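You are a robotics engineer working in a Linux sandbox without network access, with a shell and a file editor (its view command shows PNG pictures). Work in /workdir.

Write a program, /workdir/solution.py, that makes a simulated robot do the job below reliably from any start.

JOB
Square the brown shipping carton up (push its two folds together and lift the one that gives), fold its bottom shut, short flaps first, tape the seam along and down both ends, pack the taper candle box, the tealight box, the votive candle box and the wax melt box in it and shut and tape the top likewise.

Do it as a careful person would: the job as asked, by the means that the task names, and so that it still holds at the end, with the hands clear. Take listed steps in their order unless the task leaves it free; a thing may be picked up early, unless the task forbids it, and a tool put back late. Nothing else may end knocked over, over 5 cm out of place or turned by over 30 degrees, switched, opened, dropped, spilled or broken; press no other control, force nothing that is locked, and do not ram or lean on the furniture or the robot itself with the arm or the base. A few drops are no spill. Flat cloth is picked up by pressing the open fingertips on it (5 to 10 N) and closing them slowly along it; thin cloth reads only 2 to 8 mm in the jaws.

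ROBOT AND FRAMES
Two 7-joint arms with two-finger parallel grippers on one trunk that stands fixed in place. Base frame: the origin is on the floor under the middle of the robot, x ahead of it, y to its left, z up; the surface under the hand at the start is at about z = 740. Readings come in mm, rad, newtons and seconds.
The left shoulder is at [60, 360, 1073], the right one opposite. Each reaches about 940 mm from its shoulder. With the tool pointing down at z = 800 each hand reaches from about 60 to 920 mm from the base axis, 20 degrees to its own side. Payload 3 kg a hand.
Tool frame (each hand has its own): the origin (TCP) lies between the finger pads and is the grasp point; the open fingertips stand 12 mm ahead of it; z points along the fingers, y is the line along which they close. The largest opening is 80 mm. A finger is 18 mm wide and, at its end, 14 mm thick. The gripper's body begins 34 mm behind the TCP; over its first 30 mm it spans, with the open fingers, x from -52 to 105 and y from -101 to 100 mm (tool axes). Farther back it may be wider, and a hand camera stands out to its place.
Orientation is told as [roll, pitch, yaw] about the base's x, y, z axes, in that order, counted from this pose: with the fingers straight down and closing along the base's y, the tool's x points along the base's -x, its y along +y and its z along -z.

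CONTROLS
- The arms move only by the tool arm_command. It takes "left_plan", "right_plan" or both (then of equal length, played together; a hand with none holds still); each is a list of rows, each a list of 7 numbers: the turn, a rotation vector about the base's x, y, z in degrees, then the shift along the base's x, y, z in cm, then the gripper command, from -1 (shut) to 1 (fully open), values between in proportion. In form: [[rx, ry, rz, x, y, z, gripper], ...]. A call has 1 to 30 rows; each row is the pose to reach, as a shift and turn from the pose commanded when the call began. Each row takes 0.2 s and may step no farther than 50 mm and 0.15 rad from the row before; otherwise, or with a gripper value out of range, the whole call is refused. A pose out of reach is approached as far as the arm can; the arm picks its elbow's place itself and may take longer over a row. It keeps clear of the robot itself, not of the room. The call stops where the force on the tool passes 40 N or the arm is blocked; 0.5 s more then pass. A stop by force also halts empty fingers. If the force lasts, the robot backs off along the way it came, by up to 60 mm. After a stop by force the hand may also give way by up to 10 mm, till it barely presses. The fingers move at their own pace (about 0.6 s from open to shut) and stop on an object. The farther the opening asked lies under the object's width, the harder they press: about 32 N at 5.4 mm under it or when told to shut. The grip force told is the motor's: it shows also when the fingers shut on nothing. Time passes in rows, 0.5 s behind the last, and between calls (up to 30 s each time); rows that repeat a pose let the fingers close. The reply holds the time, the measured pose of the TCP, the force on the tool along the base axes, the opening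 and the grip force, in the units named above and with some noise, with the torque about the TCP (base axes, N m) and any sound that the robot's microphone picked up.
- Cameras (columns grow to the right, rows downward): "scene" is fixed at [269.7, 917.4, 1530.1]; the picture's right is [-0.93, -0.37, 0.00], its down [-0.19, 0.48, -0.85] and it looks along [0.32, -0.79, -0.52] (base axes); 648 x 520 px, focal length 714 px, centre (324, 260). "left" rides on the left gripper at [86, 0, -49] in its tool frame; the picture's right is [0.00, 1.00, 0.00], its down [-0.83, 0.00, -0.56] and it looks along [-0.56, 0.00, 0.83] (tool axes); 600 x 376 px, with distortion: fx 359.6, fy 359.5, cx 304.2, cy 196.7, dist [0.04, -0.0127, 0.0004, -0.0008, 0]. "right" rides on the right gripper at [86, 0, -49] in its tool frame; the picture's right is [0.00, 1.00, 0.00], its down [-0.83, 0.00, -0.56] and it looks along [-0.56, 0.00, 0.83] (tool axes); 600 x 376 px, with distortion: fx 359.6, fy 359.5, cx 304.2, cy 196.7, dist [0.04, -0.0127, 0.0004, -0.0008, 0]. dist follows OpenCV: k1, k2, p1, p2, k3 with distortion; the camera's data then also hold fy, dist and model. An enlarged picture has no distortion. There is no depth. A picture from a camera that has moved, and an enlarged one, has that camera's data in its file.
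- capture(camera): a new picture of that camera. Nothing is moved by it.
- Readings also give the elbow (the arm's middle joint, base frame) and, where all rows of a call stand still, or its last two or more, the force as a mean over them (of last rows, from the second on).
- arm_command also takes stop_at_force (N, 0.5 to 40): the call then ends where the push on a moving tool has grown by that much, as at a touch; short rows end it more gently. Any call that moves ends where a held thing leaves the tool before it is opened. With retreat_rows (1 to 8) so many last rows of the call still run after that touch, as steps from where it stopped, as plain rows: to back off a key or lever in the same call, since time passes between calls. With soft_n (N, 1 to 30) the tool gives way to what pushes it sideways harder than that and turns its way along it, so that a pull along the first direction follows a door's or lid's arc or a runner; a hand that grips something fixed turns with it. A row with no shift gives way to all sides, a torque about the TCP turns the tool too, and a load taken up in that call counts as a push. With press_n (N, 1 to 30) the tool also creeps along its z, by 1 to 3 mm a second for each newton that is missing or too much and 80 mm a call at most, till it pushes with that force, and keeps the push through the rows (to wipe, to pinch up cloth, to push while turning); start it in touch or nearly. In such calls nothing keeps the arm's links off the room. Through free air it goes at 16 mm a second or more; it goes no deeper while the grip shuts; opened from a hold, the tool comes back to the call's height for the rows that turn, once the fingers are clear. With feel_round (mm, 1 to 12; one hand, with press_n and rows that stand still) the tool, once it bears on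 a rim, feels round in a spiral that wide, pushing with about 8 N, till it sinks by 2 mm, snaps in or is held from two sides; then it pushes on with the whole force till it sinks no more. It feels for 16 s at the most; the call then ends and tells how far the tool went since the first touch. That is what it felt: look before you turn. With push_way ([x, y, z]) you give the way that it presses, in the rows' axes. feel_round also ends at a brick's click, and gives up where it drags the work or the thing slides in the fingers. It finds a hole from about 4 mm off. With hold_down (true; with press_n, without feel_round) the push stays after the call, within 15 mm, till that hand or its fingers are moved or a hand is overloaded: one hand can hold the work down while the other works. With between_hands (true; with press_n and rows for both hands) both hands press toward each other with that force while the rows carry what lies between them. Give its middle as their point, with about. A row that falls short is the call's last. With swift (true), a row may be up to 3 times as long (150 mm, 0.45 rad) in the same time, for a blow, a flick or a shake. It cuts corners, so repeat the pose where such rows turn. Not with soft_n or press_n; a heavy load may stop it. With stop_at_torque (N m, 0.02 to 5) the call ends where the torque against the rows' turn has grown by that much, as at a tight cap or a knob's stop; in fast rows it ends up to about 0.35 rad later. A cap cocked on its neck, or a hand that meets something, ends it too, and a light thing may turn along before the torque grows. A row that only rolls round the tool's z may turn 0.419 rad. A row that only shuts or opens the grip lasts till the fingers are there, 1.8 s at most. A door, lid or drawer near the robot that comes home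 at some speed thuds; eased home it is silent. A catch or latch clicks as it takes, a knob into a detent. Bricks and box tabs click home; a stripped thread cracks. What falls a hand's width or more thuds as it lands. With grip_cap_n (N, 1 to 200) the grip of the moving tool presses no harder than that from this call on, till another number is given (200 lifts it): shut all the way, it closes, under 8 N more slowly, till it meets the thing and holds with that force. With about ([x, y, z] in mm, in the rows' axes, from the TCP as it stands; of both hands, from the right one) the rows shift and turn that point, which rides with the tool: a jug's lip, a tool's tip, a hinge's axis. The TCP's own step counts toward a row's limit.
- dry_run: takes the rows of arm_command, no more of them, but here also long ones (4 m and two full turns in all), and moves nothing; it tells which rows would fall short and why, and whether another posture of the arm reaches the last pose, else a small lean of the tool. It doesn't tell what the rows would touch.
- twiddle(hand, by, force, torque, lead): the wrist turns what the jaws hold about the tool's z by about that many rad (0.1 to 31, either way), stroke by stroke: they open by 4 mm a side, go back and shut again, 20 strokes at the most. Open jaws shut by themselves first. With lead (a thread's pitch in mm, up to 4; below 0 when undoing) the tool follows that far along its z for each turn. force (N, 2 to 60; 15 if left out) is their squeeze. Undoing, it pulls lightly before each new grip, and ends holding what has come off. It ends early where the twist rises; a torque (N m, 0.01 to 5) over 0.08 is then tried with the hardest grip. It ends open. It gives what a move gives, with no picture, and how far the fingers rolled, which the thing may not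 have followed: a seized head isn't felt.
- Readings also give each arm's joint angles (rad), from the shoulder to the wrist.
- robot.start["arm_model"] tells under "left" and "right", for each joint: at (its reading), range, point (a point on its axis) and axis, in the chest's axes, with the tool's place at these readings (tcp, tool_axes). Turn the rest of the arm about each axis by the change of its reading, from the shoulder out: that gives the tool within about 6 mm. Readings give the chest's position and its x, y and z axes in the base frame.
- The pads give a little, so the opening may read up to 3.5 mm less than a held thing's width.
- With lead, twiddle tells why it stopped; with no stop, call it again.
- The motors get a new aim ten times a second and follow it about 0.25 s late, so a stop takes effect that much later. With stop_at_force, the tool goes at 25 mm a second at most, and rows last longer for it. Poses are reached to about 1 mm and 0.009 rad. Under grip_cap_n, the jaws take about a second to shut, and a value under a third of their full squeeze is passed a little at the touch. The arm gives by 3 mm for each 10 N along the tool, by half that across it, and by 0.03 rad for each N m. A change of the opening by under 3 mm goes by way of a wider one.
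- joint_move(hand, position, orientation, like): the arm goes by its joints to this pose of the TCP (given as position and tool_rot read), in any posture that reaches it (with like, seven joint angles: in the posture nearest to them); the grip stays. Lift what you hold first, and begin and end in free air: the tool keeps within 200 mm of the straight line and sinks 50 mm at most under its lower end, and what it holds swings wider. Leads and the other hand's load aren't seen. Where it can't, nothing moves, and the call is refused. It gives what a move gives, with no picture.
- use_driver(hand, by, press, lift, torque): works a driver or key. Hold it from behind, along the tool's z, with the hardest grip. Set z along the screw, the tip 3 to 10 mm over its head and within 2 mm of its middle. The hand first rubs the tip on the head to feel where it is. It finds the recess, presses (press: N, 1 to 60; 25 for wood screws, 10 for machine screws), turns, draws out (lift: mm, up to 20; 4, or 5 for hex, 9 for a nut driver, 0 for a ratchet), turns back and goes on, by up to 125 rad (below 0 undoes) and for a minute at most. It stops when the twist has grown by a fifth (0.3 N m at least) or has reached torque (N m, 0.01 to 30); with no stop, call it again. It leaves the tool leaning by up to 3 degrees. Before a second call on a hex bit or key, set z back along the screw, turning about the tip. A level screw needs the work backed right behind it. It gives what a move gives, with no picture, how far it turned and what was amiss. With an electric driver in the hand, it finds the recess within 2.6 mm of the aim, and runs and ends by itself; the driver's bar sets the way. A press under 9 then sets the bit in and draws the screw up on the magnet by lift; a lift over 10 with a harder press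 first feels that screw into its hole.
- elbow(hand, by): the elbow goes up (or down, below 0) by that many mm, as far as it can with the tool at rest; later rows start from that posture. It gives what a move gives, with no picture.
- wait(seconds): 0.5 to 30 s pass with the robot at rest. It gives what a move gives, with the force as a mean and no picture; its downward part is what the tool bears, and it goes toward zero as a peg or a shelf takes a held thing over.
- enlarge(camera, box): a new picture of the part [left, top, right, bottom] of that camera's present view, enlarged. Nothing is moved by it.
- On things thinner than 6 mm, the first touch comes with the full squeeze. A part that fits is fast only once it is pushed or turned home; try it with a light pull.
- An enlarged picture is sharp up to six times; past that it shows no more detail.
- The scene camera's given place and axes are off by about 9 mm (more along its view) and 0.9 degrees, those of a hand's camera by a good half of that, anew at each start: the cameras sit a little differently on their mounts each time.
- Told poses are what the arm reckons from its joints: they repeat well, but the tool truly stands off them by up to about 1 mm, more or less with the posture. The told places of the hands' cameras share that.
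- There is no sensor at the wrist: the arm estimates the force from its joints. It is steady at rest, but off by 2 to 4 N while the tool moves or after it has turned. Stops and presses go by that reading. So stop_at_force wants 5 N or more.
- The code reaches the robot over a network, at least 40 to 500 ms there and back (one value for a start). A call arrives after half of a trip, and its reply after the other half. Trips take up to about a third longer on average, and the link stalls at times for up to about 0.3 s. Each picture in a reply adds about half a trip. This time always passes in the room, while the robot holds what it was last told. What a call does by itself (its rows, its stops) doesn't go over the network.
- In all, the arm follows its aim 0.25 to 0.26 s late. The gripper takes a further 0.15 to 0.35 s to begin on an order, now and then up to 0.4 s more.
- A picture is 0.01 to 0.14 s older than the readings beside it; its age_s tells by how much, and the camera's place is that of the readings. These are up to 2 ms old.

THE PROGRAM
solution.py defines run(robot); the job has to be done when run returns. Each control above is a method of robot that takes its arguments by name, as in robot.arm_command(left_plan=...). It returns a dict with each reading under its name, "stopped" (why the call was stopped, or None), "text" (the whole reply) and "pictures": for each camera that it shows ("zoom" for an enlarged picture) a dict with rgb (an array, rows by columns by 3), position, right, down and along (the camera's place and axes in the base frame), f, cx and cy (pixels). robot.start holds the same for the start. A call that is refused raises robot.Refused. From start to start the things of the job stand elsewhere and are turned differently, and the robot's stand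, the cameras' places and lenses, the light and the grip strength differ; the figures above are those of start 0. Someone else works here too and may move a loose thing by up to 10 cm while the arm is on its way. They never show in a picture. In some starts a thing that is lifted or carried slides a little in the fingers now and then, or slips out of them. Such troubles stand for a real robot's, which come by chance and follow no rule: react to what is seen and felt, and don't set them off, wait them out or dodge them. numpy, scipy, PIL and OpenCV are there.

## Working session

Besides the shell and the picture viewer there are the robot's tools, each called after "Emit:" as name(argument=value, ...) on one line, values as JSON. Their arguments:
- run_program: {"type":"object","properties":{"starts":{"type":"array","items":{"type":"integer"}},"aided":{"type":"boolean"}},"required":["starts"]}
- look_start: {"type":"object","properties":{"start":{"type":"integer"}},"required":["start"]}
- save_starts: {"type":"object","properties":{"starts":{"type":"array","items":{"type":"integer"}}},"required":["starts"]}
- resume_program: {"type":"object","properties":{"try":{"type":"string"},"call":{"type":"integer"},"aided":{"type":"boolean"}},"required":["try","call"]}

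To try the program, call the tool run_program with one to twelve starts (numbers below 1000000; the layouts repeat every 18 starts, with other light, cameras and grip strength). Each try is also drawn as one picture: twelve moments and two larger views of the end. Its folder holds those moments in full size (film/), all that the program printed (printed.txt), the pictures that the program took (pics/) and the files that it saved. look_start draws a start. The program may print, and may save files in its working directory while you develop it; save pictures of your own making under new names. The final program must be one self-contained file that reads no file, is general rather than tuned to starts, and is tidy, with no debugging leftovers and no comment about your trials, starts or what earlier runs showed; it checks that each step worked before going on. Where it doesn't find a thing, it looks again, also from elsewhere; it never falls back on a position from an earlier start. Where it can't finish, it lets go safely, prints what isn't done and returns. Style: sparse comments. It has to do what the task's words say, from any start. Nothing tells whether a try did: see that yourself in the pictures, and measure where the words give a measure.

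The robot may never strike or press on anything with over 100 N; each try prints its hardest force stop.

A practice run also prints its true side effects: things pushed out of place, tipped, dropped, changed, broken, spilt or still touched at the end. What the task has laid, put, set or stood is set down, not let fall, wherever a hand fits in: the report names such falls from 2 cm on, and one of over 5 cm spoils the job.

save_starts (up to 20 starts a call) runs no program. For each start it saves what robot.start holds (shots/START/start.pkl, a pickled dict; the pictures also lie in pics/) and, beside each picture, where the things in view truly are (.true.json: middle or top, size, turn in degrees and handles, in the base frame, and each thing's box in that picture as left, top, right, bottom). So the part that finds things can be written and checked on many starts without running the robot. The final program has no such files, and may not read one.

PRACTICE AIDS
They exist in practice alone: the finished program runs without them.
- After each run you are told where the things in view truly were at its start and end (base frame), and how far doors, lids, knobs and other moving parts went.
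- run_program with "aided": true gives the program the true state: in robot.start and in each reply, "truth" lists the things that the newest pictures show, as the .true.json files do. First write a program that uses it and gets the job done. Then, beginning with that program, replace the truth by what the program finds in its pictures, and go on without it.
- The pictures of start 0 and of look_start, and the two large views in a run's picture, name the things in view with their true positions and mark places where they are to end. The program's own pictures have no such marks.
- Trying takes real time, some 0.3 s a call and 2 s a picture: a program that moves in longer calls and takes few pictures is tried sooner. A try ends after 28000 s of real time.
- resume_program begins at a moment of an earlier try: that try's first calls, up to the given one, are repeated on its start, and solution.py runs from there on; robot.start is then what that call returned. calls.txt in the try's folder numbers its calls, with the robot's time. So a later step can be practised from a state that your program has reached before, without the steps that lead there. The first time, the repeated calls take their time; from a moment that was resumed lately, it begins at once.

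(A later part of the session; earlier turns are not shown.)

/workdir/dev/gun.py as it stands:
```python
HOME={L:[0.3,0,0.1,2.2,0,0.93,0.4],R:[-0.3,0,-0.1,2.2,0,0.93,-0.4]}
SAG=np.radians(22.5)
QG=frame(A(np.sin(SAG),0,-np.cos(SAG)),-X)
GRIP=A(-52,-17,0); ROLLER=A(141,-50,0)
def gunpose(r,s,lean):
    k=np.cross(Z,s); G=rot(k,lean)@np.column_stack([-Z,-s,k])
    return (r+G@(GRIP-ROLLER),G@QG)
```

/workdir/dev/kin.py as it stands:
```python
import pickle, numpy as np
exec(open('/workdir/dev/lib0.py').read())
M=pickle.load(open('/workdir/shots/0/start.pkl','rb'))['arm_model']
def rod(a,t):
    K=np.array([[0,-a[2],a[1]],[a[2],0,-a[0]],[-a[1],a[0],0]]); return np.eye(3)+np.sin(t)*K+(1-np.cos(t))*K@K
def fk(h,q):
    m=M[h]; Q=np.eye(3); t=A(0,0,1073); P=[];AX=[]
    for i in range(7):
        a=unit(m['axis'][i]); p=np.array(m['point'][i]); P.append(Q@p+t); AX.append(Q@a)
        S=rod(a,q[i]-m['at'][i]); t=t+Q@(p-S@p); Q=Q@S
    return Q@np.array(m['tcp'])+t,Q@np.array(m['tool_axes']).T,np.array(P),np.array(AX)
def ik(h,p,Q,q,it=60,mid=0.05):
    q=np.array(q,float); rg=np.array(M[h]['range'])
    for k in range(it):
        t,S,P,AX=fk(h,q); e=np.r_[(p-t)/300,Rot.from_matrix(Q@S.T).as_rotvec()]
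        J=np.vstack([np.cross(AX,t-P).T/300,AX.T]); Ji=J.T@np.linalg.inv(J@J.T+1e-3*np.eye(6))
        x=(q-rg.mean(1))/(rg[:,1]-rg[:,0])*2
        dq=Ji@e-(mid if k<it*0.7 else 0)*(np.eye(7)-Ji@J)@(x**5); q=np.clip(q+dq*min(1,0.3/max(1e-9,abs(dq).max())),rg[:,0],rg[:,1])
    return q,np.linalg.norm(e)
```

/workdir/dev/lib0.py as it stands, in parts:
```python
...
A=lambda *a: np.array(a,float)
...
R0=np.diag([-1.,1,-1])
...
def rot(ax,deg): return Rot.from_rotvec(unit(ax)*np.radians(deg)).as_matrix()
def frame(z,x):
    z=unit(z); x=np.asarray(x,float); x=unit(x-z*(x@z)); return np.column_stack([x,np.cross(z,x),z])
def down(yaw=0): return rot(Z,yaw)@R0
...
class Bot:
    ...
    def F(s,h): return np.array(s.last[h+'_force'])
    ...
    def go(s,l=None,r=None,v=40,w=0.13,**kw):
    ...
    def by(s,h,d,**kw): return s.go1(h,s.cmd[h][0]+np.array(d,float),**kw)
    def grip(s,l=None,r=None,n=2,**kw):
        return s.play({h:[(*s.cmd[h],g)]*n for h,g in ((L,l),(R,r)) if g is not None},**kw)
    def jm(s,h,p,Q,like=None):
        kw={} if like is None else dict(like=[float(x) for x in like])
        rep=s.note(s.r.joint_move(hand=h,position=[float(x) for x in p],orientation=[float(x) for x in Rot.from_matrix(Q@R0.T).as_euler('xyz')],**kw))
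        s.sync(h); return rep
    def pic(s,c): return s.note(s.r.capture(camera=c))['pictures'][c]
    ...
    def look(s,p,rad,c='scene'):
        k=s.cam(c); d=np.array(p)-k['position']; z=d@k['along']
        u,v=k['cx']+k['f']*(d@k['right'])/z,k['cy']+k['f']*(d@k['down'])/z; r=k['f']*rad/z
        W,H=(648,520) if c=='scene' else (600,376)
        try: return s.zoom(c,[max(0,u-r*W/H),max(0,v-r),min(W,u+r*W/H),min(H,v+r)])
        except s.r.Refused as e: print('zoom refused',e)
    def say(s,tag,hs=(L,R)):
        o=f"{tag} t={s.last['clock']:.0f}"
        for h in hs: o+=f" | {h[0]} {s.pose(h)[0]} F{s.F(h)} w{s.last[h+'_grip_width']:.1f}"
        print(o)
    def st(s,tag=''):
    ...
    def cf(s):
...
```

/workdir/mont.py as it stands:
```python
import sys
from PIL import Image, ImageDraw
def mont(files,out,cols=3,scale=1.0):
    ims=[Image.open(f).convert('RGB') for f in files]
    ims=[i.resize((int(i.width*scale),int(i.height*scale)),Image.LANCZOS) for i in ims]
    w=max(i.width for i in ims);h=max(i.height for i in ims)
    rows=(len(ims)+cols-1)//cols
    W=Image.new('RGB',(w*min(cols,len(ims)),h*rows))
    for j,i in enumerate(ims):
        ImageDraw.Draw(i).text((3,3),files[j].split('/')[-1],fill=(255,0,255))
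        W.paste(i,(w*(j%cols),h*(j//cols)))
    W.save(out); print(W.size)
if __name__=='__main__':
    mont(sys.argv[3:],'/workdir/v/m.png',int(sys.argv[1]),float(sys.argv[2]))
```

Emit:
resume_program(try="023_start4", call=82, aided=true)

```text
start 4: the program crashed; ended at 191 s after 14 calls; force stops 10, the hardest at 55 N; side effects: order carton back bottom is still touched; order carton front bottom is still touched; order carton does not stay where it was left; picture: runs/024_start4/film.png
truly, at the start (base frame, mm): brown shipping carton middle [530.0, 105.0, 742.0], turned -90.0 degrees; taper candle box middle [564.0, -319.0, 753.0], turned 118.0 degrees; brown shipping carton inside top [485.0, 105.0, 828.0], turned -90.0 degrees; tealight box middle [818.0, -17.0, 757.0], turned 93.0 degrees; votive candle box middle [725.0, -66.0, 761.0], turned -173.0 degrees; wax melt box middle [702.0, -293.0, 754.0], turned 58.0 degrees; brown shipping carton left wall middle [530.0, 140.0, 749.0], turned to 2.0 degrees (shut 90.0, open 0.0); brown shipping carton left bottom flap middle [440.0, 140.0, 749.0], turned to 0.0 degrees (shut 90.0, open 0.0); brown shipping carton front bottom flap middle [436.0, 105.0, 742.0], turned to 0.0 degrees (shut 90.0, open 0.0); brown shipping carton left top flap middle [620.0, 140.0, 749.0], turned to 0.0 degrees (shut 90.0, open 0.0); brown shipping carton front top flap middle [624.0, 105.0, 742.0], turned to 0.0 degrees (shut 90.0, open 0.0); brown shipping carton back wall middle [530.0, -65.0, 752.0], turned to 178.0 degrees (shut 90.0, open 0.0); brown shipping carton back bottom flap middle [436.0, -65.0, 752.0], turned to 0.0 degrees (shut 90.0, open 0.0); red tape gun middle [754.0,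 271.0, 769.0], turned -80.0 degrees; brown shipping carton back top flap middle [624.0, -65.0, 752.0], turned to 0.0 degrees (shut 90.0, open 0.0); brown shipping carton right top flap middle [620.0, -100.0, 745.0], turned to -0.0 degrees (shut 90.0, open 0.0)
truly, at the end (base frame, mm): brown shipping carton middle [461.0, 212.0, 911.0], turned 176.0 degrees; taper candle box middle [564.0, -319.0, 753.0], turned 118.0 degrees; tealight box middle [818.0, -17.0, 757.0], turned 93.0 degrees; votive candle box middle [725.0, -66.0, 761.0], turned -173.0 degrees; wax melt box middle [702.0, -293.0, 754.0], turned 58.0 degrees; brown shipping carton back bottom flap middle [468.0, 44.0, 1007.0], turned to 5.9 degrees (shut 90.0, open 0.0); brown shipping carton front bottom flap middle [479.0, 209.0, 1003.0], turned to 5.9 degrees (shut 90.0, open 0.0); brown shipping carton back wall middle [449.0, 39.0, 915.0], turned to 90.1 degrees (shut 90.0, open 0.0); brown shipping carton left bottom flap middle [548.0, 121.0, 959.0], turned to 67.1 degrees (shut 90.0, open 0.0); brown shipping carton left wall middle [574.0, 117.0, 889.0], turned to 89.9 degrees (shut 90.0, open 0.0); brown shipping carton back top flap middle [430.0, 39.0, 823.0], turned to 1.2 degrees (shut 90.0, open 0.0); brown shipping carton front top flap middle [442.0, 212.0, 819.0], turned to -0.4 degrees (shut 90.0, open 0.0); brown shipping carton left top flap middle [556.0, 117.0, 801.0], turned to 0.0 degrees (shut 90.0, open 0.0); brown shipping carton right top flap middle [318.0, 134.0, 849.0], turned to -0.0 degrees (shut 90.0, open 0.0); red tape gun middle [754.0, 271.0, 769.0], turned -80.0 degrees
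truly, parts that move: brown shipping carton left wall turns from 90 (shut) to 0 (open) degrees: 2 at the start, 2 to 89.9 on the way, 89.9 at the end; brown shipping carton left bottom flap turns from 90 (shut) to 0 (open) degrees: 0 at the start, 0 to 127.4 on the way, 67.1 at the end; brown shipping carton front bottom flap turns from 90 (shut) to 0 (open) degrees: 0 at the start, -9.6 to 6 on the way, 5.9 at the end; brown shipping carton left top flap turns from 90 (shut) to 0 (open) degrees: 0 at the start, 0 to 0 on the way, 0 at the end; brown shipping carton front top flap turns from 90 (shut) to 0 (open) degrees: 0 at the start, -0.4 to 1.2 on the way, -0.4 at the end; brown shipping carton back wall turns from 90 (shut) to 0 (open) degrees: 178 at the start, 90.1 to 178 on the way, 90.1 at the end; brown shipping carton back bottom flap turns from 90 (shut) to 0 (open) degrees: 0 at the start, -9.2 to 6 on the way, 5.9 at the end; brown shipping carton back top flap turns from 90 (shut) to 0 (open) degrees: 0 at the start, 0 to 1.6 on the way, 1.2 at the end
 (the readings are from after the stop); the commanded pose is now the measured one']
40 62 [-0.6  6.1  1.1] [-0.4 -5.6 -1. ]    C[477, 202, 876]y178t90 in[474, 116, 921]y178
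   !! ['stopped in row 5 (left hand): the force on the tool passed its limit at 47 N (the readings are from after the stop); the commanded pose is now the measured one']
60 58 [0.4 6.1 0.4] [ 0.3 -5.  -1.6]    C[478, 203, 877]y178t90 in[475, 116, 921]y178
   !! ['stopped in row 5 (left hand): the force on the tool passed its limit at 47 N (the readings are from after the stop); the commanded pose is now the measured one']
75 38 [-0.2  6.6 -0.5] [-0.6 -6.1 -2. ]    C[478, 203, 876]y178t90 ft=0
   !! ['stopped in row 5 (left hand): the force on the tool passed its limit at 45 N (the readings are from after the stop); the commanded pose is now the measured one']
90 36 [1.  6.7 0. ] [-0.5 -6.4 -2.2]    C[479, 203, 876]y178t90 kt=2
   !! ['stopped in row 5 (left hand): the force on the tool passed its limit at 46 N (the readings are from after the stop); the commanded pose is now the measured one']
75 38 [1.1 8.2 0.4] [ 0.4 -5.7 -1. ]    C[480, 203, 876]y178t90 in[476, 116, 921]y178
   !! ['stopped in row 5 (left hand): the force on the tool passed its limit at 46 N (the readings are from after the stop); the commanded pose is now the measured one']
60 58 [-0.5  8.3  1.5] [-1.1 -7.4 -0.3]    kt=1
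   !! ['stopped in row 5 (left hand): the force on the tool passed its limit at 44 N (the readings are from after the stop); the commanded pose is now the measured one']
40 62 [0.6 8.5 1.6] [ 0.8 -7.5 -0.9]    C[479, 202, 876]y178t90 in[476, 115, 921]y178
   !! ['stopped in row 15 (left hand): the force on the tool passed its limit at 40 N (the readings are from after the stop); the commanded pose is now the measured one']
10 130 [-1.1  8.2  0.2] [-1.4 -7.7 -2.2]    C[476, 203, 925]y178t91 in[472, 116, 969]y178
   !! ['stopped in row 3 (left hand): the force on the tool passed its limit at 55 N (the readings are from after the stop); the commanded pose is now the measured one']
Traceback (most recent call last):
  File "solution.py", line 137, in run
    g=b.T['red tape gun']; G=rot(Z,g['yaw']); p=np.array(g['centre'])+G@GRIP; Q=G@QG
      ~~~^^^^^^^^^^^^^^^^
KeyError: 'red tape gun'
```

```bash
cd /workdir
cat > dev/f3.py <<'EOF'
def run(robot):
    b=Bot(robot)
    def mid():
        b.pic('scene'); b.st()
        c,u,v,w,a=b.cf()
        t=np.radians(a); d=u*np.cos(t)+v*np.sin(t)
        return c+85*d+1.75*v-w*50.5,u,v
    m,u,v=mid()
    def pose(h,phi,r,tilt=15):
        i=v if h==L else -v; f=np.radians(phi); t=np.radians(tilt)
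        Q=frame(-Z*np.cos(t)+i*np.sin(t),-i)
        return (m-i*86.7+u*(-135 if h==L else 70)+r*(Z*np.cos(f)+i*np.sin(f))+2*(Z*np.sin(f)-i*np.cos(f))-Q@A(-9 if phi<90-tilt else 9,0,12),Q)
    t=np.radians(28); Qh=frame(-Z*np.cos(t)-v*np.sin(t),-v); ph=m-v*4-Qh@A(-9,0,12)
    b.go(l=pose(L,-10,150),r=(ph+Z*130,Qh)); b.go(l=pose(L,-10,80),r=ph+Z*45,v=15); print(b.last['right_joint angles'],b.last['right_elbow'])
    b.go(r=ph-Z*6,v=4); b.say('hold',[R]); b.st(); b.look(m,200)
    for phi,r in [(0,80),(15,74),(30,68),(48,60)]:
        b.go(l=pose(L,phi,r),v=4)
        print(phi,r,b.F(L),b.F(R),end=''); b.st()
    b.go(r=[ph+Z*30+v*8,ph+Z*130+v*30],v=8); b.st()
    for phi,r in [(60,56),(75,52),(88,50)]:
        b.go(l=pose(L,phi,r),v=4)
        print(phi,r,b.F(L),b.F(R),end=''); b.st()
    b.go(r=pose(R,-10,150)); b.go(r=pose(R,-10,80),v=15)
    for phi,r in [(0,80),(15,74),(30,68),(48,60),(60,56),(75,46),(88,40),(60,56),(10,140)]:
        b.go(r=pose(R,phi,r),v=4)
        print(phi,r,b.F(L),b.F(R),end=''); b.st()
    b.go(l=[pose(L,60,56),pose(L,10,140)],v=5); b.st()
    b.go(r=(m+Z*130+v*100,R0))
    G=rot(Z,-80); p=A(754,271,769)+G@GRIP; Q=G@QG
    b.grip(l=50)
    b.go(l=(A(p[0],p[1],1060),Q)); b.go(l=p+Z*40); b.go(l=p,v=8); b.say('at',[L]); b.grip(l=0); b.st()
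    b.go(l=p+Z*30,v=5); b.st(); b.go(l=A(p[0]-50,p[1]+30,1150))
    print(b.last['left_joint angles'])
    b.go(l=gunpose(A(560,330,950),-u,0),w=.08); print(b.last['left_joint angles'])
    b.jm(L,*b.cmd[L],like=[0.1,0,0,2.47,1.41,1.17,0.74]); print(b.last['left_joint angles'])
    m,u,v=mid(); print(m,u,b.cmd[L][0])
    b.go(r=(m-u*40+Z*100,frame(-Z,u)))
    for z in (30,15,8,4,2):
        b.go(r=m-u*40+Z*(12+z),v=5); b.say(z,[R]); b.st()
    b.look(m,200)
EOF
./b dev/gun.py dev/f3.py
```

```text
(no output)
```

Emit:
resume_program(try="023_start4", call=82, aided=true)

```text
start 4: the program ran to its end; ended at 264 s after 45 calls; force stops 5, the hardest at 46 N; side effects: order gun is still touched; order carton back bottom is still touched; order carton front bottom is still touched; picture: runs/025_start4/film.png
truly, at the start (base frame, mm): brown shipping carton middle [530.0, 105.0, 742.0], turned -90.0 degrees; taper candle box middle [564.0, -319.0, 753.0], turned 118.0 degrees; brown shipping carton inside top [485.0, 105.0, 828.0], turned -90.0 degrees; tealight box middle [818.0, -17.0, 757.0], turned 93.0 degrees; votive candle box middle [725.0, -66.0, 761.0], turned -173.0 degrees; wax melt box middle [702.0, -293.0, 754.0], turned 58.0 degrees; brown shipping carton left wall middle [530.0, 140.0, 749.0], turned to 2.0 degrees (shut 90.0, open 0.0); brown shipping carton left bottom flap middle [440.0, 140.0, 749.0], turned to 0.0 degrees (shut 90.0, open 0.0); brown shipping carton front bottom flap middle [436.0, 105.0, 742.0], turned to 0.0 degrees (shut 90.0, open 0.0); brown shipping carton left top flap middle [620.0, 140.0, 749.0], turned to 0.0 degrees (shut 90.0, open 0.0); brown shipping carton front top flap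 middle [624.0, 105.0, 742.0], turned to 0.0 degrees (shut 90.0, open 0.0); brown shipping carton back wall middle [530.0, -65.0, 752.0], turned to 178.0 degrees (shut 90.0, open 0.0); brown shipping carton back bottom flap middle [436.0, -65.0, 752.0], turned to 0.0 degrees (shut 90.0, open 0.0); red tape gun middle [754.0, 271.0, 769.0], turned -80.0 degrees; brown shipping carton back top flap middle [624.0, -65.0, 752.0], turned to 0.0 degrees (shut 90.0, open 0.0); brown shipping carton right top flap middle [620.0, -100.0, 745.0], turned to -0.0 degrees (shut 90.0, open 0.0)
truly, at the end (base frame, mm): brown shipping carton middle [492.0, 149.0, 876.0], turned 166.0 degrees; taper candle box middle [564.0, -319.0, 753.0], turned 118.0 degrees; brown shipping carton inside top [471.0, 65.0, 921.0], turned 166.0 degrees; tealight box middle [818.0, -17.0, 757.0], turned 93.0 degrees; votive candle box middle [725.0, -66.0, 761.0], turned -173.0 degrees; wax melt box middle [702.0, -293.0, 754.0], turned 58.0 degrees; brown shipping carton left bottom flap middle [548.0, 46.0, 940.0], turned to 67.0 degrees (shut 90.0, open 0.0); red tape gun middle [510.0, 331.0, 1091.0], turned -93.0 degrees; brown shipping carton front bottom flap middle [492.0, 148.0, 970.0], turned to 0.3 degrees (shut 90.0, open 0.0); brown shipping carton back bottom flap middle [444.0, -17.0, 970.0], turned to 1.1 degrees (shut 90.0, open 0.0); brown shipping carton left wall middle [586.0, 35.0, 876.0], turned to 88.0 degrees (shut 90.0, open 0.0); brown shipping carton right bottom flap middle [388.0, 84.0, 940.0], turned to 66.7 degrees (shut 90.0, open 0.0); brown shipping carton back wall middle [444.0, -18.0, 876.0], turned to 92.0 degrees (shut 90.0, open 0.0); brown shipping carton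 right wall middle [350.0, 95.0, 876.0], turned to 88.0 degrees (shut 90.0, open 0.0); brown shipping carton left top flap middle [586.0, 35.0, 787.0], turned to 0.0 degrees (shut 90.0, open 0.0); brown shipping carton front top flap middle [492.0, 148.0, 783.0], turned to 0.8 degrees (shut 90.0, open 0.0)
truly, parts that move: brown shipping carton left wall turns from 90 (shut) to 0 (open) degrees: 2 at the start, 2 to 92.1 on the way, 88 at the end; brown shipping carton left bottom flap turns from 90 (shut) to 0 (open) degrees: 0 at the start, 0 to 92.7 on the way, 67 at the end; brown shipping carton front bottom flap turns from 90 (shut) to 0 (open) degrees: 0 at the start, -1.5 to 14.8 on the way, 0.3 at the end; brown shipping carton left top flap turns from 90 (shut) to 0 (open) degrees: 0 at the start, 0 to 0 on the way, 0 at the end; brown shipping carton front top flap turns from 90 (shut) to 0 (open) degrees: 0 at the start, -3.6 to 1.3 on the way, 0.8 at the end; brown shipping carton back wall turns from 90 (shut) to 0 (open) degrees: 178 at the start, 87.9 to 178 on the way, 92 at the end; brown shipping carton back bottom flap turns from 90 (shut) to 0 (open) degrees: 0 at the start, -1.5 to 2.7 on the way, 1.1 at the end; brown shipping carton back top flap turns from 90 (shut) to 0 (open) degrees: 0 at the start, -0.7 to 4.4 on the way, -0.2 at the end
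nded pose is now the measured one']
0 80 [-1.3  4.   8. ] [-0.5 -0.9 -2.1]    C[492, 147, 877]y165t90 kb=1 kt=0 ft=0 in[471, 63, 921]y165
15 74 [-2.4  2.8  8.1] [-0.6 -1.4 -1.5]    C[492, 147, 877]y166t90 fb=2 in[471, 62, 921]y166 rt=0
30 68 [-1.1  3.1  8.9] [-1.6 -2.  -1.5]    
48 60 [-0.8  3.4  8.8] [-1.2 -2.1 -2.2]    C[492, 146, 877]y166t90 fb=1
60 56 [-1.   3.3  7.9] [-0.7 -1.2 -0.4]    kt=0
75 46 [-1.1  3.3  8. ] [ 0.6 -4.8  4.6]    C[493, 149, 876]y165t90 kb=3 kt=-1 kw=91 fb=2 in[470, 65, 921]y165 lw=89 rw=89
   off right [ 0.5 -0.1  8.6] 0.033
88 40 [-1.3  2.6  7.7] [-2.5 -0.9 13.9]    
   off right [-0.6 -0.  -7.9] 0.029
60 56 [-1.1  2.8  7.7] [ 0.1 -0.2 -2.8]    C[493, 148, 877]y165t90 kb=2 kt=0 in[471, 64, 921]y165
10 140 [-0.6  3.4  7. ] [ 0.3 -0.9 -1.7]    C[493, 147, 877]y165t90 kw=92 ft=0 in[471, 63, 921]y165 lw=88 rw=88 gun[754, 271, 769]y-80t0
   off left [1.8 1.2 9.4] 0.021
    C[492, 147, 876]y166t90 kb=1 kt=0 fb=1 in[471, 63, 921]y166 rt=0
at t=235 | l [728.  319.7 769.1] F[-0.4  2.2  0. ] w50.0
    gun[754, 271, 769]y-80t0
    gun[754, 271, 799]y-80t1
[1.892, -1.021, -1.415, 1.679, -0.695, 1.407, -0.915]
[1.178, -0.618, -1.319, 2.246, 0.602, 1.271, 1.239]
[-0.033, -0.086, -0.302, 2.187, 1.023, 1.66, 0.941]
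    lt=0 gun[510, 331, 1091]y-93t91
[467.6  63.7 926.5] [-1.   0.2  0. ] [ 527.3  331.4 1143.1]
   off right [ 1.4  1.5 10.2] 0.011
30 t=257 | r [507.8  55.3 978.7] F[-2.  -1.2 19.2] w79.9
    C[493, 149, 876]y166t90 ft=1 in[471, 65, 921]y166 gun[510, 331, 1091]y-92t91
   !! ['stopped in row 5 (right hand): the force on the tool passed its limit at 44 N (the readings are from after the stop); the commanded pose is now the measured one']
15 t=259 | r [509.5  56.6 978.9] F[-0.5  0.4  2.9] w79.9
    fb=0 gun[510, 331, 1091]y-93t91
   !! ['stopped in row 6 (right hand): the force on the tool passed its limit at 44 N (the readings are from after the stop); the commanded pose is now the measured one']
8 t=260 | r [510.2  57.3 979. ] F[-1.8 -0.1  4.1] w79.9
    
   !! ['stopped in row 6 (right hand): the force on the tool passed its limit at 46 N (the readings are from after the stop); the commanded pose is now the measured one']
4 t=262 | r [511.8  58.  979. ] F[-0.5  0.8  3.9] w79.9
    
   !! ['stopped in row 6 (right hand): the force on the tool passed its limit at 46 N (the readings are from after the stop); the commanded pose is now the measured one']
2 t=264 | r [512.6  57.8 979.1] F[-0.5 -0.1  5. ] w79.9
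    C[492, 149, 876]y166t90
```

```bash
cd /workdir; head -20 runs/025_start4/printed.txt | cut -c1-180; ls runs/025_start4/pics/*.png; python3 mont.py 3 1 $(ls runs/025_start4/pics/*zoom.png | head -1); cat runs/025_start4/calls.txt | sed -n 83,90p
```

```text
    C[481, 202, 876]y177t90 kb=-1 kw=93 fb=-1 ft=0 in[477, 115, 921]y177 lb=67 lt=0 lw=87 rb=67 rt=0 rw=87
[0.644, 0.234, 0.202, 2.114, 0.599, 0.482, 1.95] [171.0, -255.9, 1362.0]
hold t=175 | r [473.1 122.  937.2] F[-0.6  0.5  6.1] w79.5
    kb=-2 kt=1 kw=92 fb=-2 ft=1 in[477, 116, 921]y177 lb=92 lw=88 rb=93 rw=88
0 80 [0.4 2.4 0.5] [-0.9  0.8  5.9]    fb=0 lb=93
15 74 [-0.7  5.   2.7] [ 0.2 -1.8  4. ]    C[482, 200, 876]y177t90 fb=11 ft=0 in[476, 113, 921]y177
30 68 [0.2 7.3 4.8] [-1.3 -1.3  3.7]    C[482, 191, 876]y174t90 kb=-1 kt=4 kw=90 fb=15 ft=-2 in[473, 105, 921]y174 lw=90 rw=90
48 60 [1.4 5.5 5.5] [-2.1 -1.9  2.6]    C[483, 178, 876]y169t90 kw=88 fb=9 ft=-4 in[466, 93, 921]y169 lb=92 lw=92 rw=92
    C[485, 171, 876]y167t90 kw=89 fb=2 ft=-1 in[466, 87, 921]y167 lb=67 lt=0 lw=91 rb=67 rw=91 gun[754, 271, 769]y-80t0
60 56 [-0.2  2.5  1. ] [-1.6  0.1  0.6]    C[489, 164, 876]y167t90 kw=92 in[470, 80, 921]y167 lw=88 rw=88
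75 52 [-1.1  5.3  7.6] [-0.3  0.3  1.1]    C[493, 146, 877]y165t90 ft=-3 in[470, 62, 921]y165
88 50 [-1.3  4.  21.7] [-0.7  1.2  1.6]    C[492, 144, 876]y166t90 fb=1 in[471, 60, 921]y166
   off right [-0.4  1.3 11.7] 0.017
   !! ['stopped in row 5 (right hand): the force on the tool passed its limit at 42 N (the readings are from after the stop); the commanded pose is now the measured one']
0 80 [-1.3  4.   8. ] [-0.5 -0.9 -2.1]    C[492, 147, 877]y165t90 kb=1 kt=0 ft=0 in[471, 63, 921]y165
15 74 [-2.4  2.8  8.1] [-0.6 -1.4 -1.5]    C[492, 147, 877]y166t90 fb=2 in[471, 62, 921]y166 rt=0
30 68 [-1.1  3.1  8.9] [-1.6 -2.  -1.5]    
48 60 [-0.8  3.4  8.8] [-1.2 -2.1 -2.2]    C[492, 146, 877]y166t90 fb=1
60 56 [-1.   3.3  7.9] [-0.7 -1.2 -0.4]    kt=0
75 46 [-1.1  3.3  8. ] [ 0.6 -4.8  4.6]    C[493, 149, 876]y165t90 kb=3 kt=-1 kw=91 fb=2 in[470, 65, 921]y165 lw=89 rw=89
runs/025_start4/pics/112_scene.png
runs/025_start4/pics/116_scene.png
runs/025_start4/pics/117_zoom.png
runs/025_start4/pics/155_scene.png
runs/025_start4/pics/162_zoom.png
(648, 520)
83 166.6 s capture
84 170.0 s arm_command
85 171.8 s arm_command
86 175.1 s arm_command
87 175.3 s capture
88 175.5 s enlarge
89 177.0 s arm_command
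90 178.9 s arm_command
```

View /workdir/v/m.png

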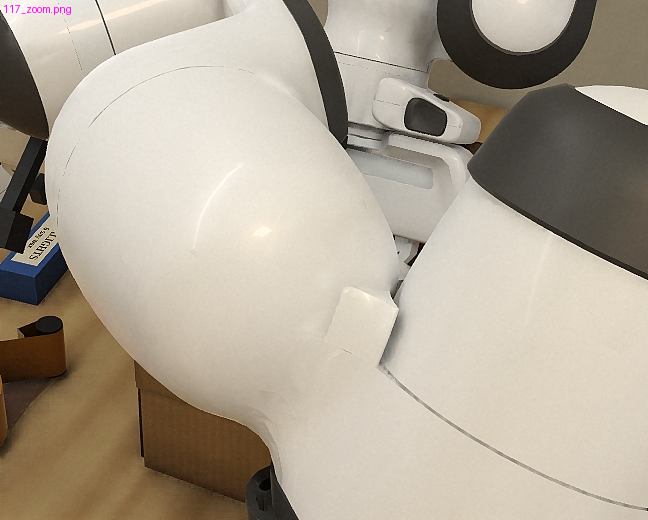

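```bash
cd /workdir
cat > dev/f3.py <<'EOF'
def run(robot):
    b=Bot(robot)
    def mid():
        b.pic('scene'); b.st()
        c,u,v,w,a=b.cf()
        t=np.radians(a); d=u*np.cos(t)+v*np.sin(t)
        return c+85*d+1.75*v-w*50.5,u,v
    m,u,v=mid()
    def pose(h,phi,r,off=0,tilt=20):
        i=v if h==L else -v; f=np.radians(phi); t=np.radians(tilt)
        Q=frame(-Z*np.cos(t)+i*np.sin(t),-i)
        return (m-i*86.7+u*(-132 if h==L else 80)+r*(Z*np.cos(f)+i*np.sin(f))+2*(Z*np.sin(f)-i*np.cos(f))-Q@A(off,0,12),Q)
    t=np.radians(28); Qh=frame(-Z*np.cos(t)-v*np.sin(t),-v); ph=m-v*4-Qh@A(-9,0,12)
    b.go(l=pose(L,0,150),r=(ph+Z*130,Qh)); b.go(l=pose(L,-1,92),r=ph+Z*45,v=15)
    b.go(r=ph-Z*6,v=4); b.say('hold',[R]); b.st()
    for q in [(-1,83.5),(8,83.5),(16,83.5),(24,83.5),(32,83.5),(40,83.5),(48,83.5)]:
        b.go(l=pose(L,*q),v=4)
        print(q,b.F(L),b.F(R),end=''); b.st()
    if b.now['C front bottom flap']['now']<35: return
    b.go(r=[ph+Z*30+v*8,ph+Z*130+v*30],v=8); b.st()
    for q in [(55,68,-9),(70,54,0),(88,40,9),(95,40,9)]:
        b.go(l=pose(L,*q),v=4)
        print(q,b.F(L),b.F(R),end=''); b.st()
    b.go(r=pose(R,0,150)); b.go(r=pose(R,-1,92),v=15)
    for q in [(-1,83.5),(16,83.5),(32,83.5),(48,83.5),(55,68,-9),(70,54,0),(88,40,9),(93,40,9),(55,60,-9),(10,140)]:
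        b.go(r=pose(R,*q),v=4)
        print(q,b.F(L),b.F(R),end=''); b.st()
    b.go(l=[pose(L,60,56),pose(L,10,140)],v=5); b.st()
    b.go(r=(m+Z*130+v*100,R0))
    G=rot(Z,-80); p=A(754,271,769)+G@GRIP; Q=G@QG
    b.grip(l=50)
    b.go(l=(A(p[0],p[1],1060),Q)); b.go(l=p+Z*40); b.go(l=p,v=8); b.grip(l=0)
    b.go(l=p+Z*30,v=5); b.go(l=A(p[0]-50,p[1]+30,1150))
    b.go(l=gunpose(A(560,330,950),-u,0),w=.08)
    b.jm(L,*b.cmd[L],like=[0.1,0,0,2.47,1.41,1.17,0.74])
    m,u,v=mid(); print(m,u,b.cmd[L][0])
    b.go(r=(m-u*40+Z*100,frame(-Z,u)))
    for z in (30,15,8,4,2):
        if b.go(r=m-u*40+Z*(12+z),v=5)['stopped']: break
        b.say(z,[R]); b.st()
    b.look(m,200)
EOF
./b dev/gun.py dev/f3.py
```

```text
(no output)
```

Emit:
resume_program(try="023_start4", call=82, aided=true)

```text
start 4: the program ran to its end; ended at 268 s after 49 calls; force stops 0; side effects: order carton back bottom is still touched; order carton front bottom is still touched; order gun is still touched; picture: runs/026_start4/film.png
truly, at the start (base frame, mm): brown shipping carton middle [530.0, 105.0, 742.0], turned -90.0 degrees; taper candle box middle [564.0, -319.0, 753.0], turned 118.0 degrees; brown shipping carton inside top [485.0, 105.0, 828.0], turned -90.0 degrees; tealight box middle [818.0, -17.0, 757.0], turned 93.0 degrees; votive candle box middle [725.0, -66.0, 761.0], turned -173.0 degrees; wax melt box middle [702.0, -293.0, 754.0], turned 58.0 degrees; brown shipping carton left wall middle [530.0, 140.0, 749.0], turned to 2.0 degrees (shut 90.0, open 0.0); brown shipping carton left bottom flap middle [440.0, 140.0, 749.0], turned to 0.0 degrees (shut 90.0, open 0.0); brown shipping carton front bottom flap middle [436.0, 105.0, 742.0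], turned to 0.0 degrees (shut 90.0, open 0.0); brown shipping carton left top flap middle [620.0, 140.0, 749.0], turned to 0.0 degrees (shut 90.0, open 0.0); brown shipping carton front top flap middle [624.0, 105.0, 742.0], turned to 0.0 degrees (shut 90.0, open 0.0); brown shipping carton back wall middle [530.0, -65.0, 752.0], turned to 178.0 degrees (shut 90.0, open 0.0); brown shipping carton back bottom flap middle [436.0, -65.0, 752.0], turned to 0.0 degrees (shut 90.0, open 0.0); red tape gun middle [754.0, 271.0, 769.0], turned -80.0 degrees; brown shipping carton back top flap middle [624.0, -65.0, 752.0], turned to 0.0 degrees (shut 90.0, open 0.0); brown shipping carton right top flap middle [620.0, -100.0, 745.0], turned to -0.0 degrees (shut 90.0, open 0.0)
truly, at the end (base frame, mm): brown shipping carton middle [484.0, 241.0, 876.0], turned 177.0 degrees; taper candle box middle [564.0, -319.0, 753.0], turned 118.0 degrees; brown shipping carton inside top [479.0, 154.0, 921.0], turned 177.0 degrees; tealight box middle [818.0, -17.0, 757.0], turned 93.0 degrees; votive candle box middle [725.0, -66.0, 761.0], turned -173.0 degrees; wax melt box middle [702.0, -293.0, 754.0], turned 58.0 degrees; brown shipping carton left bottom flap middle [556.0, 150.0, 924.0], turned to 89.5 degrees (shut 90.0, open 0.0); brown shipping carton back bottom flap middle [474.0, 110.0, 934.0], turned to 80.8 degrees (shut 90.0, open 0.0); brown shipping carton front bottom flap middle [482.0, 198.0, 932.0], turned to 83.7 degrees (shut 90.0, open 0.0); red tape gun middle [510.0, 331.0, 1092.0], turned -80.0 degrees; brown shipping carton left wall middle [599.0, 147.0, 876.0], turned to 88.9 degrees (shut 90.0, open 0.0); brown shipping carton back wall middle [471.0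, 68.0, 876.0], turned to 91.1 degrees (shut 90.0, open 0.0); brown shipping carton right bottom flap middle [399.0, 158.0, 924.0], turned to 89.4 degrees (shut 90.0, open 0.0); brown shipping carton right wall middle [356.0, 162.0, 876.0], turned to 88.9 degrees (shut 90.0, open 0.0); brown shipping carton left top flap middle [599.0, 147.0, 786.0], turned to 0.0 degrees (shut 90.0, open 0.0); brown shipping carton back top flap middle [471.0, 69.0, 783.0], turned to 2.2 degrees (shut 90.0, open 0.0)
truly, parts that move: brown shipping carton left wall turns from 90 (shut) to 0 (open) degrees: 2 at the start, 2 to 89 on the way, 88.9 at the end; brown shipping carton left bottom flap turns from 90 (shut) to 0 (open) degrees: 0 at the start, 0 to 92.7 on the way, 89.5 at the end; brown shipping carton front bottom flap turns from 90 (shut) to 0 (open) degrees: 0 at the start, -1.5 to 90.3 on the way, 83.7 at the end; brown shipping carton left top flap turns from 90 (shut) to 0 (open) degrees: 0 at the start, 0 to 0 on the way, 0 at the end; brown shipping carton front top flap turns from 90 (shut) to 0 (open) degrees: 0 at the start, 0 to 10.9 on the way, 1.1 at the end; brown shipping carton back wall turns from 90 (shut) to 0 (open) degrees: 178 at the start, 91 to 178 on the way, 91.1 at the end; brown shipping carton back bottom flap turns from 90 (shut) to 0 (open) degrees: 0 at the start, -1.5 to 80.8 on the way, 80.8 at the end; brown shipping carton back top flap turns from 90 (shut) to 0 (open) degrees: 0 at the start, -0.3 to 2.2 on the way, 2.2 at the end
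y177 rt=0
(24, 83.5) [-1.   4.9  6.7] [-1.2 -0.5  4. ]    fb=21
(32, 83.5) [-0.9  1.9  8.7] [-0.8  0.4  3.6]    fb=29
(40, 83.5) [0.7 2.8 7.5] [-0.8  0.7  3.6]    fb=38
(48, 83.5) [-1.1  1.5  6.6] [-0.7  1.1  3.7]    C[480, 202, 876]y177t90 fb=46 in[476, 115, 921]y177
    kt=0 fb=47 ft=1 in[476, 116, 921]y177 lb=89 lt=0 rb=85
(55, 68, -9) [-1.   0.4  6.3] [-1.  -0.1  2. ]    C[481, 226, 874]y177t86 fb=65 ft=11 in[478, 142, 924]y177 rb=87
(70, 54, 0) [1.7 1.7 5. ] [-0.6  0.1  0.6]    C[478, 227, 876]y-180t90 kb=-1 fb=76 ft=2 in[478, 140, 921]y-180 rb=88
(88, 40, 9) [1.  1.2 4.7] [-0.9  0.2  1.2]    C[478, 230, 876]y-180t90 fb=88 ft=4 in[478, 144, 921]y-180 lb=90 rb=90
(95, 40, 9) [1.5 0.6 6.1] [-0.7  0.6  1.4]    fb=90
(-1, 83.5) [-0.2  1.1  7. ] [-0.2 -0.2 -0.7]    C[478, 231, 876]y-180t90
(16, 83.5) [0.1 2.5 7.4] [-0.5 -3.8 -1.4]    C[478, 231, 876]y180t90 kb=2 in[478, 144, 921]y180
(32, 83.5) [-0.6  5.9  6.3] [-0.8 -6.9  0.7]    C[481, 237, 876]y177t90 kb=12 in[477, 151, 921]y177
(48, 83.5) [-0.2  5.3  6.1] [ 1.3 -6.1  4.9]    C[483, 238, 876]y176t90 kb=26 kw=91 in[477, 152, 921]y176 lw=89 rt=0 rw=89
(55, 68, -9) [-0.8  5.1  5.7] [ 0.1 -4.9  4.6]    kb=23 kt=0
   off right [ 1.4 -0.2  8.3] 0.024
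(70, 54, 0) [-0.7  5.4  5.7] [-0.7 -6.4 11.3]    C[483, 239, 876]y176t90 kb=35
(88, 40, 9) [ 0.2 -0.1  5.3] [ 3.   1.8 14.2]    C[482, 236, 876]y176t90 kb=69 kt=2 in[476, 150, 921]y176
(93, 40, 9) [0.3 0.  5.4] [ 2.2  1.8 20.1]    kb=70
   off right [-1.4  0.1 -7.5] 0.026
(55, 60, -9) [-0.1  2.8  5.9] [-1.  -1.  -3.4]    C[483, 237, 876]y176t90 kb=35 kt=1 in[476, 151, 921]y176
(10, 140) [-0.5  1.9  5.6] [-0.8 -1.5 -4. ]    ft=2
    C[485, 232, 876]y175t90 fb=53 in[477, 146, 921]y175 lb=88 rb=88 rt=0
    gun[510, 331, 1091]y-90t90
[475.3 145.8 926.5] [-1.   0.1  0. ] [ 527.1  331.1 1143. ]
30 t=263 | r [515.6 142.  971.8] F[-1.2 -0.7  6.4] w79.9
    C[485, 243, 876]y177t90 kb=49 fb=63 in[479, 157, 921]y177 lb=89 gun[510, 331, 1092]y-83t90
15 t=264 | r [515.5 142.9 959.3] F[-1.5 -1.2 11.1] w79.5
    C[485, 244, 876]y177t90 kb=63 kt=0 fb=73 rb=89 gun[510, 331, 1092]y-81t90
8 t=266 | r [515.5 143.1 953.5] F[-1.8 -0.5 13.8] w79.2
    C[484, 242, 876]y177t90 kb=71 kt=2 fb=78 in[479, 155, 921]y177 gun[510, 331, 1092]y-80t90
4 t=266 | r [515.7 143.2 949.5] F[-2.1  0.5 14.1] w79.2
    C[484, 241, 876]y177t90 kb=78 fb=82 in[479, 154, 921]y177 gun[510, 331, 1092]y-79t90
2 t=267 | r [515.7 143.6 947.8] F[-2.1  0.9 13.6] w78.8
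    kb=80 fb=84 lb=90 gun[510, 331, 1092]y-80t90
```

```bash
cd /workdir; tail -2 runs/026_start4/calls.txt; python3 -c "
exec(open('dev/kin.py').read())
for h in M: print(h,M[h]['range'],np.round(M[h]['axis'],1).tolist())"
cat > dev/t1.py <<'EOF'
def run(robot):
    b=Bot(robot)
    m=A(477.5,154.5,926.5); s=rot(Z,-3.3)@X
    b.by(R,Z*70,v=8)
    b.go(r=[(m+s*50+Z*90,down(90)),(m+s*50+Z*90,down(177))])
    b.go(r=m+s*50+Z*7,v=5); b.pic('scene'); b.st(); b.say('hold',[R])
    b.go(l=[gunpose(A(320,330,950),s,0),gunpose(m-s*160+Z*20,s,0),gunpose(m-s*150-Z*55,s,0)]); b.say('start',[L]); print(b.last['left_joint angles'])
    b.pic(R); b.look(m-s*120,150); b.st()
EOF
./b dev/gun.py dev/t1.py
```

```text
130 267.4 s capture
131 267.6 s enlarge
left [[-2.86234, 2.86234], [-1.72788, 1.72788], [-2.86234, 2.86234], [0.10472, 3.03687], [-2.86234, 2.86234], [-0.57596, 3.12414], [-3.64774, 2.07694]] [[0.0, 0.0, -1.0], [0.3, 1.0, 0.0], [0.0, -0.0, -1.0], [0.4, 0.9, 0.0], [-0.7, 0.3, 0.6], [0.4, 0.9, -0.0], [0.0, 0.0, 1.0]]
right [[-2.86234, 2.86234], [-1.72788, 1.72788], [-2.86234, 2.86234], [0.10472, 3.03687], [-2.86234, 2.86234], [-0.57596, 3.12414], [-3.64774, 2.07694]] [[0.0, 0.0, 1.0], [-0.0, 1.0, 0.0], [-0.5, -0.0, 0.9], [-0.0, 1.0, 0.0], [0.8, 0.0, -0.5], [-0.0, 1.0, 0.0], [-0.0, 0.0, -1.0]]
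```

Emit:
resume_program(try="026_start4", call=129, aided=true)

```text
start 4: the program ran to its end; ended at 284 s after 8 calls; force stops 0; side effects: order carton back bottom is still touched; order carton front bottom is still touched; order gun is still touched; picture: runs/027_start4/film.png
truly, at the start (base frame, mm): brown shipping carton middle [530.0, 105.0, 742.0], turned -90.0 degrees; taper candle box middle [564.0, -319.0, 753.0], turned 118.0 degrees; brown shipping carton inside top [485.0, 105.0, 828.0], turned -90.0 degrees; tealight box middle [818.0, -17.0, 757.0], turned 93.0 degrees; votive candle box middle [725.0, -66.0, 761.0], turned -173.0 degrees; wax melt box middle [702.0, -293.0, 754.0], turned 58.0 degrees; brown shipping carton left wall middle [530.0, 140.0, 749.0], turned to 2.0 degrees (shut 90.0, open 0.0); brown shipping carton left bottom flap middle [440.0, 140.0, 749.0], turned to 0.0 degrees (shut 90.0, open 0.0); brown shipping carton front bottom flap middle [436.0, 105.0, 742.0], turned to 0.0 degrees (shut 90.0, open 0.0); brown shipping carton left top flap middle [620.0, 140.0, 749.0], turned to 0.0 degrees (shut 90.0, open 0.0); brown shipping carton front top flap middle [624.0, 105.0, 742.0], turned to 0.0 degrees (shut 90.0, open 0.0); brown shipping carton back wall middle [530.0, -65.0, 752.0], turned to 178.0 degrees (shut 90.0, open 0.0); brown shipping carton back bottom flap middle [436.0, -65.0, 752.0], turned to 0.0 degrees (shut 90.0, open 0.0); red tape gun middle [754.0, 271.0, 769.0], turned -80.0 degrees; brown shipping carton back top flap middle [624.0, -65.0, 752.0], turned to 0.0 degrees (shut 90.0, open 0.0); brown shipping carton right top flap middle [620.0, -100.0, 745.0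], turned to -0.0 degrees (shut 90.0, open 0.0)
truly, at the end (base frame, mm): brown shipping carton middle [485.0, 244.0, 876.0], turned 176.0 degrees; taper candle box middle [564.0, -319.0, 753.0], turned 118.0 degrees; brown shipping carton inside top [479.0, 157.0, 921.0], turned 176.0 degrees; tealight box middle [818.0, -17.0, 757.0], turned 93.0 degrees; votive candle box middle [725.0, -66.0, 761.0], turned -173.0 degrees; wax melt box middle [702.0, -293.0, 754.0], turned 58.0 degrees; brown shipping carton left bottom flap middle [556.0, 152.0, 923.0], turned to 89.8 degrees (shut 90.0, open 0.0); brown shipping carton front bottom flap middle [482.0, 201.0, 927.0], turned to 90.1 degrees (shut 90.0, open 0.0); brown shipping carton back bottom flap middle [474.0, 114.0, 927.0], turned to 90.1 degrees (shut 90.0, open 0.0); red tape gun middle [277.0, 166.0, 1012.0], turned 68.0 degrees; brown shipping carton left wall middle [599.0, 148.0, 876.0], turned to 89.4 degrees (shut 90.0, open 0.0); brown shipping carton back wall middle [471.0, 71.0, 876.0], turned to 90.6 degrees (shut 90.0, open 0.0); brown shipping carton right bottom flap middle [399.0, 163.0, 923.0], turned to 89.8 degrees (shut 90.0, open 0.0); brown shipping carton left top flap middle [599.0, 148.0, 786.0], turned to 0.0 degrees (shut 90.0, open 0.0); brown shipping carton right wall middle [356.0, 166.0, 876.0], turned to 89.4 degrees (shut 90.0, open 0.0); brown shipping carton back top flap middle [471.0, 72.0, 783.0], turned to 1.3 degrees (shut 90.0, open 0.0)
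truly, parts that move: brown shipping carton left wall turns from 90 (shut) to 0 (open) degrees: 2 at the start, 2 to 89.4 on the way, 89.4 at the end; brown shipping carton left bottom flap turns from 90 (shut) to 0 (open) degrees: 0 at the start, 0 to 92.7 on the way, 89.8 at the end; brown shipping carton front bottom flap turns from 90 (shut) to 0 (open) degrees: 0 at the start, -1.5 to 90.3 on the way, 90.1 at the end; brown shipping carton left top flap turns from 90 (shut) to 0 (open) degrees: 0 at the start, 0 to 0 on the way, 0 at the end; brown shipping carton front top flap turns from 90 (shut) to 0 (open) degrees: 0 at the start, 0 to 10.9 on the way, 1.1 at the end; brown shipping carton back wall turns from 90 (shut) to 0 (open) degrees: 178 at the start, 90.6 to 178 on the way, 90.6 at the end; brown shipping carton back bottom flap turns from 90 (shut) to 0 (open) degrees: 0 at the start, -1.5 to 90.1 on the way, 90.1 at the end; brown shipping carton back top flap turns from 90 (shut) to 0 (open) degrees: 0 at the start, -0.3 to 2.1 on the way, 1.3 at the end
   off right [-0.4 -0.9 -7.1] 0.004
   off right [0.3 1.2 7.7] 0.004
    C[485, 244, 876]y176t90 kb=90 kt=1 kw=91 fb=90 in[479, 157, 921]y176 lb=90 lt=0 lw=89 rb=90 rw=89 gun[510, 331, 1092]y-77t90
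hold t=279 | r [527.7 152.8 941.2] F[-1.2 -0.2 13.6] w78.4
start t=283 | l [ 295.   165.4 1064.3] F[ 5.  -3.5 -0.7] w21.8
[-0.632, -1.075, 0.621, 3.032, 1.513, 1.92, 0.916]
    gun[277, 166, 1012]y65t90
```

```bash
cd /workdir; tail -4 runs/027_start4/calls.txt; python3 mont.py 2 1 $(ls runs/027_start4/pics/*.png | tail -2)
```

```text
134 283.4 s arm_command
135 283.6 s capture
136 283.8 s capture
137 284.0 s enlarge
(1296, 520)
```

View /workdir/v/m.png

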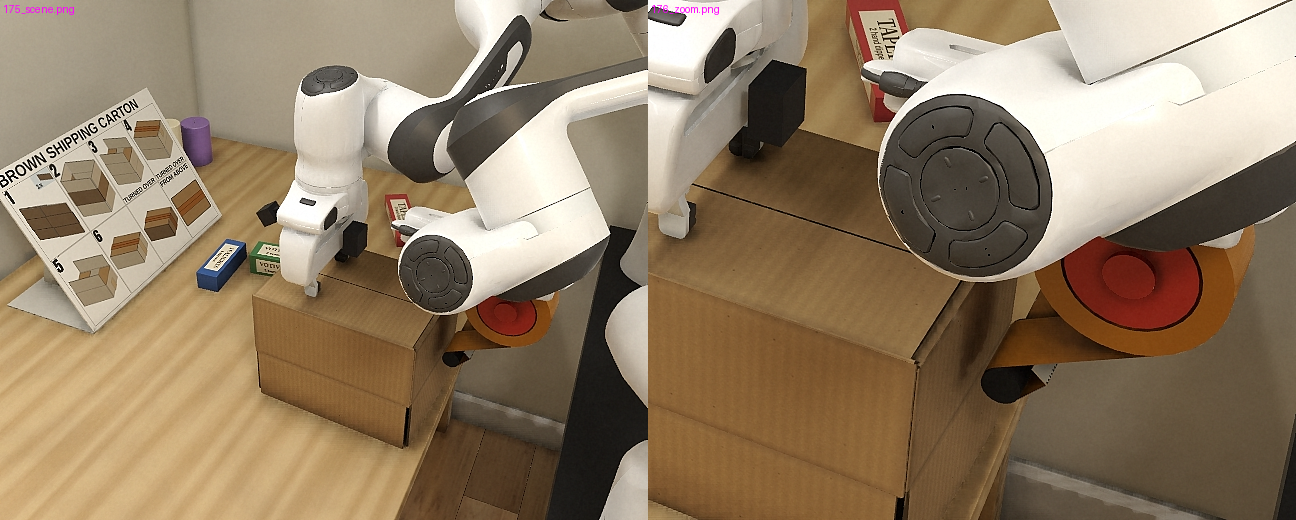

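```bash
cd /workdir; cat > dev/t2.py <<'EOF'
def run(robot):
    b=Bot(robot)
    m=A(478,157.5,926.5); s=rot(Z,-4.2)@X
    def to(x,z,lean=0,v=4,pic=False):
        b.go(l=gunpose(m+s*x+Z*z,s,lean),v=v,w=.04); print(x,z,lean,b.F(L),np.array(b.last['left_moment'])*10,end=''); 
        if pic: b.look(m-s*100,130)
        b.st()
    b.pic('scene')
    to(-142,-55); to(-136,-55); to(-132,-55); to(-128,-55,pic=True); to(-128,-25,pic=True); to(-128,0,pic=True); to(-126,8); to(-120,11); to(-100,11,pic=True); to(-70,11,pic=True); to(-70,40,pic=True)
EOF
./b dev/gun.py dev/t2.py
```

```text
(no output)
```

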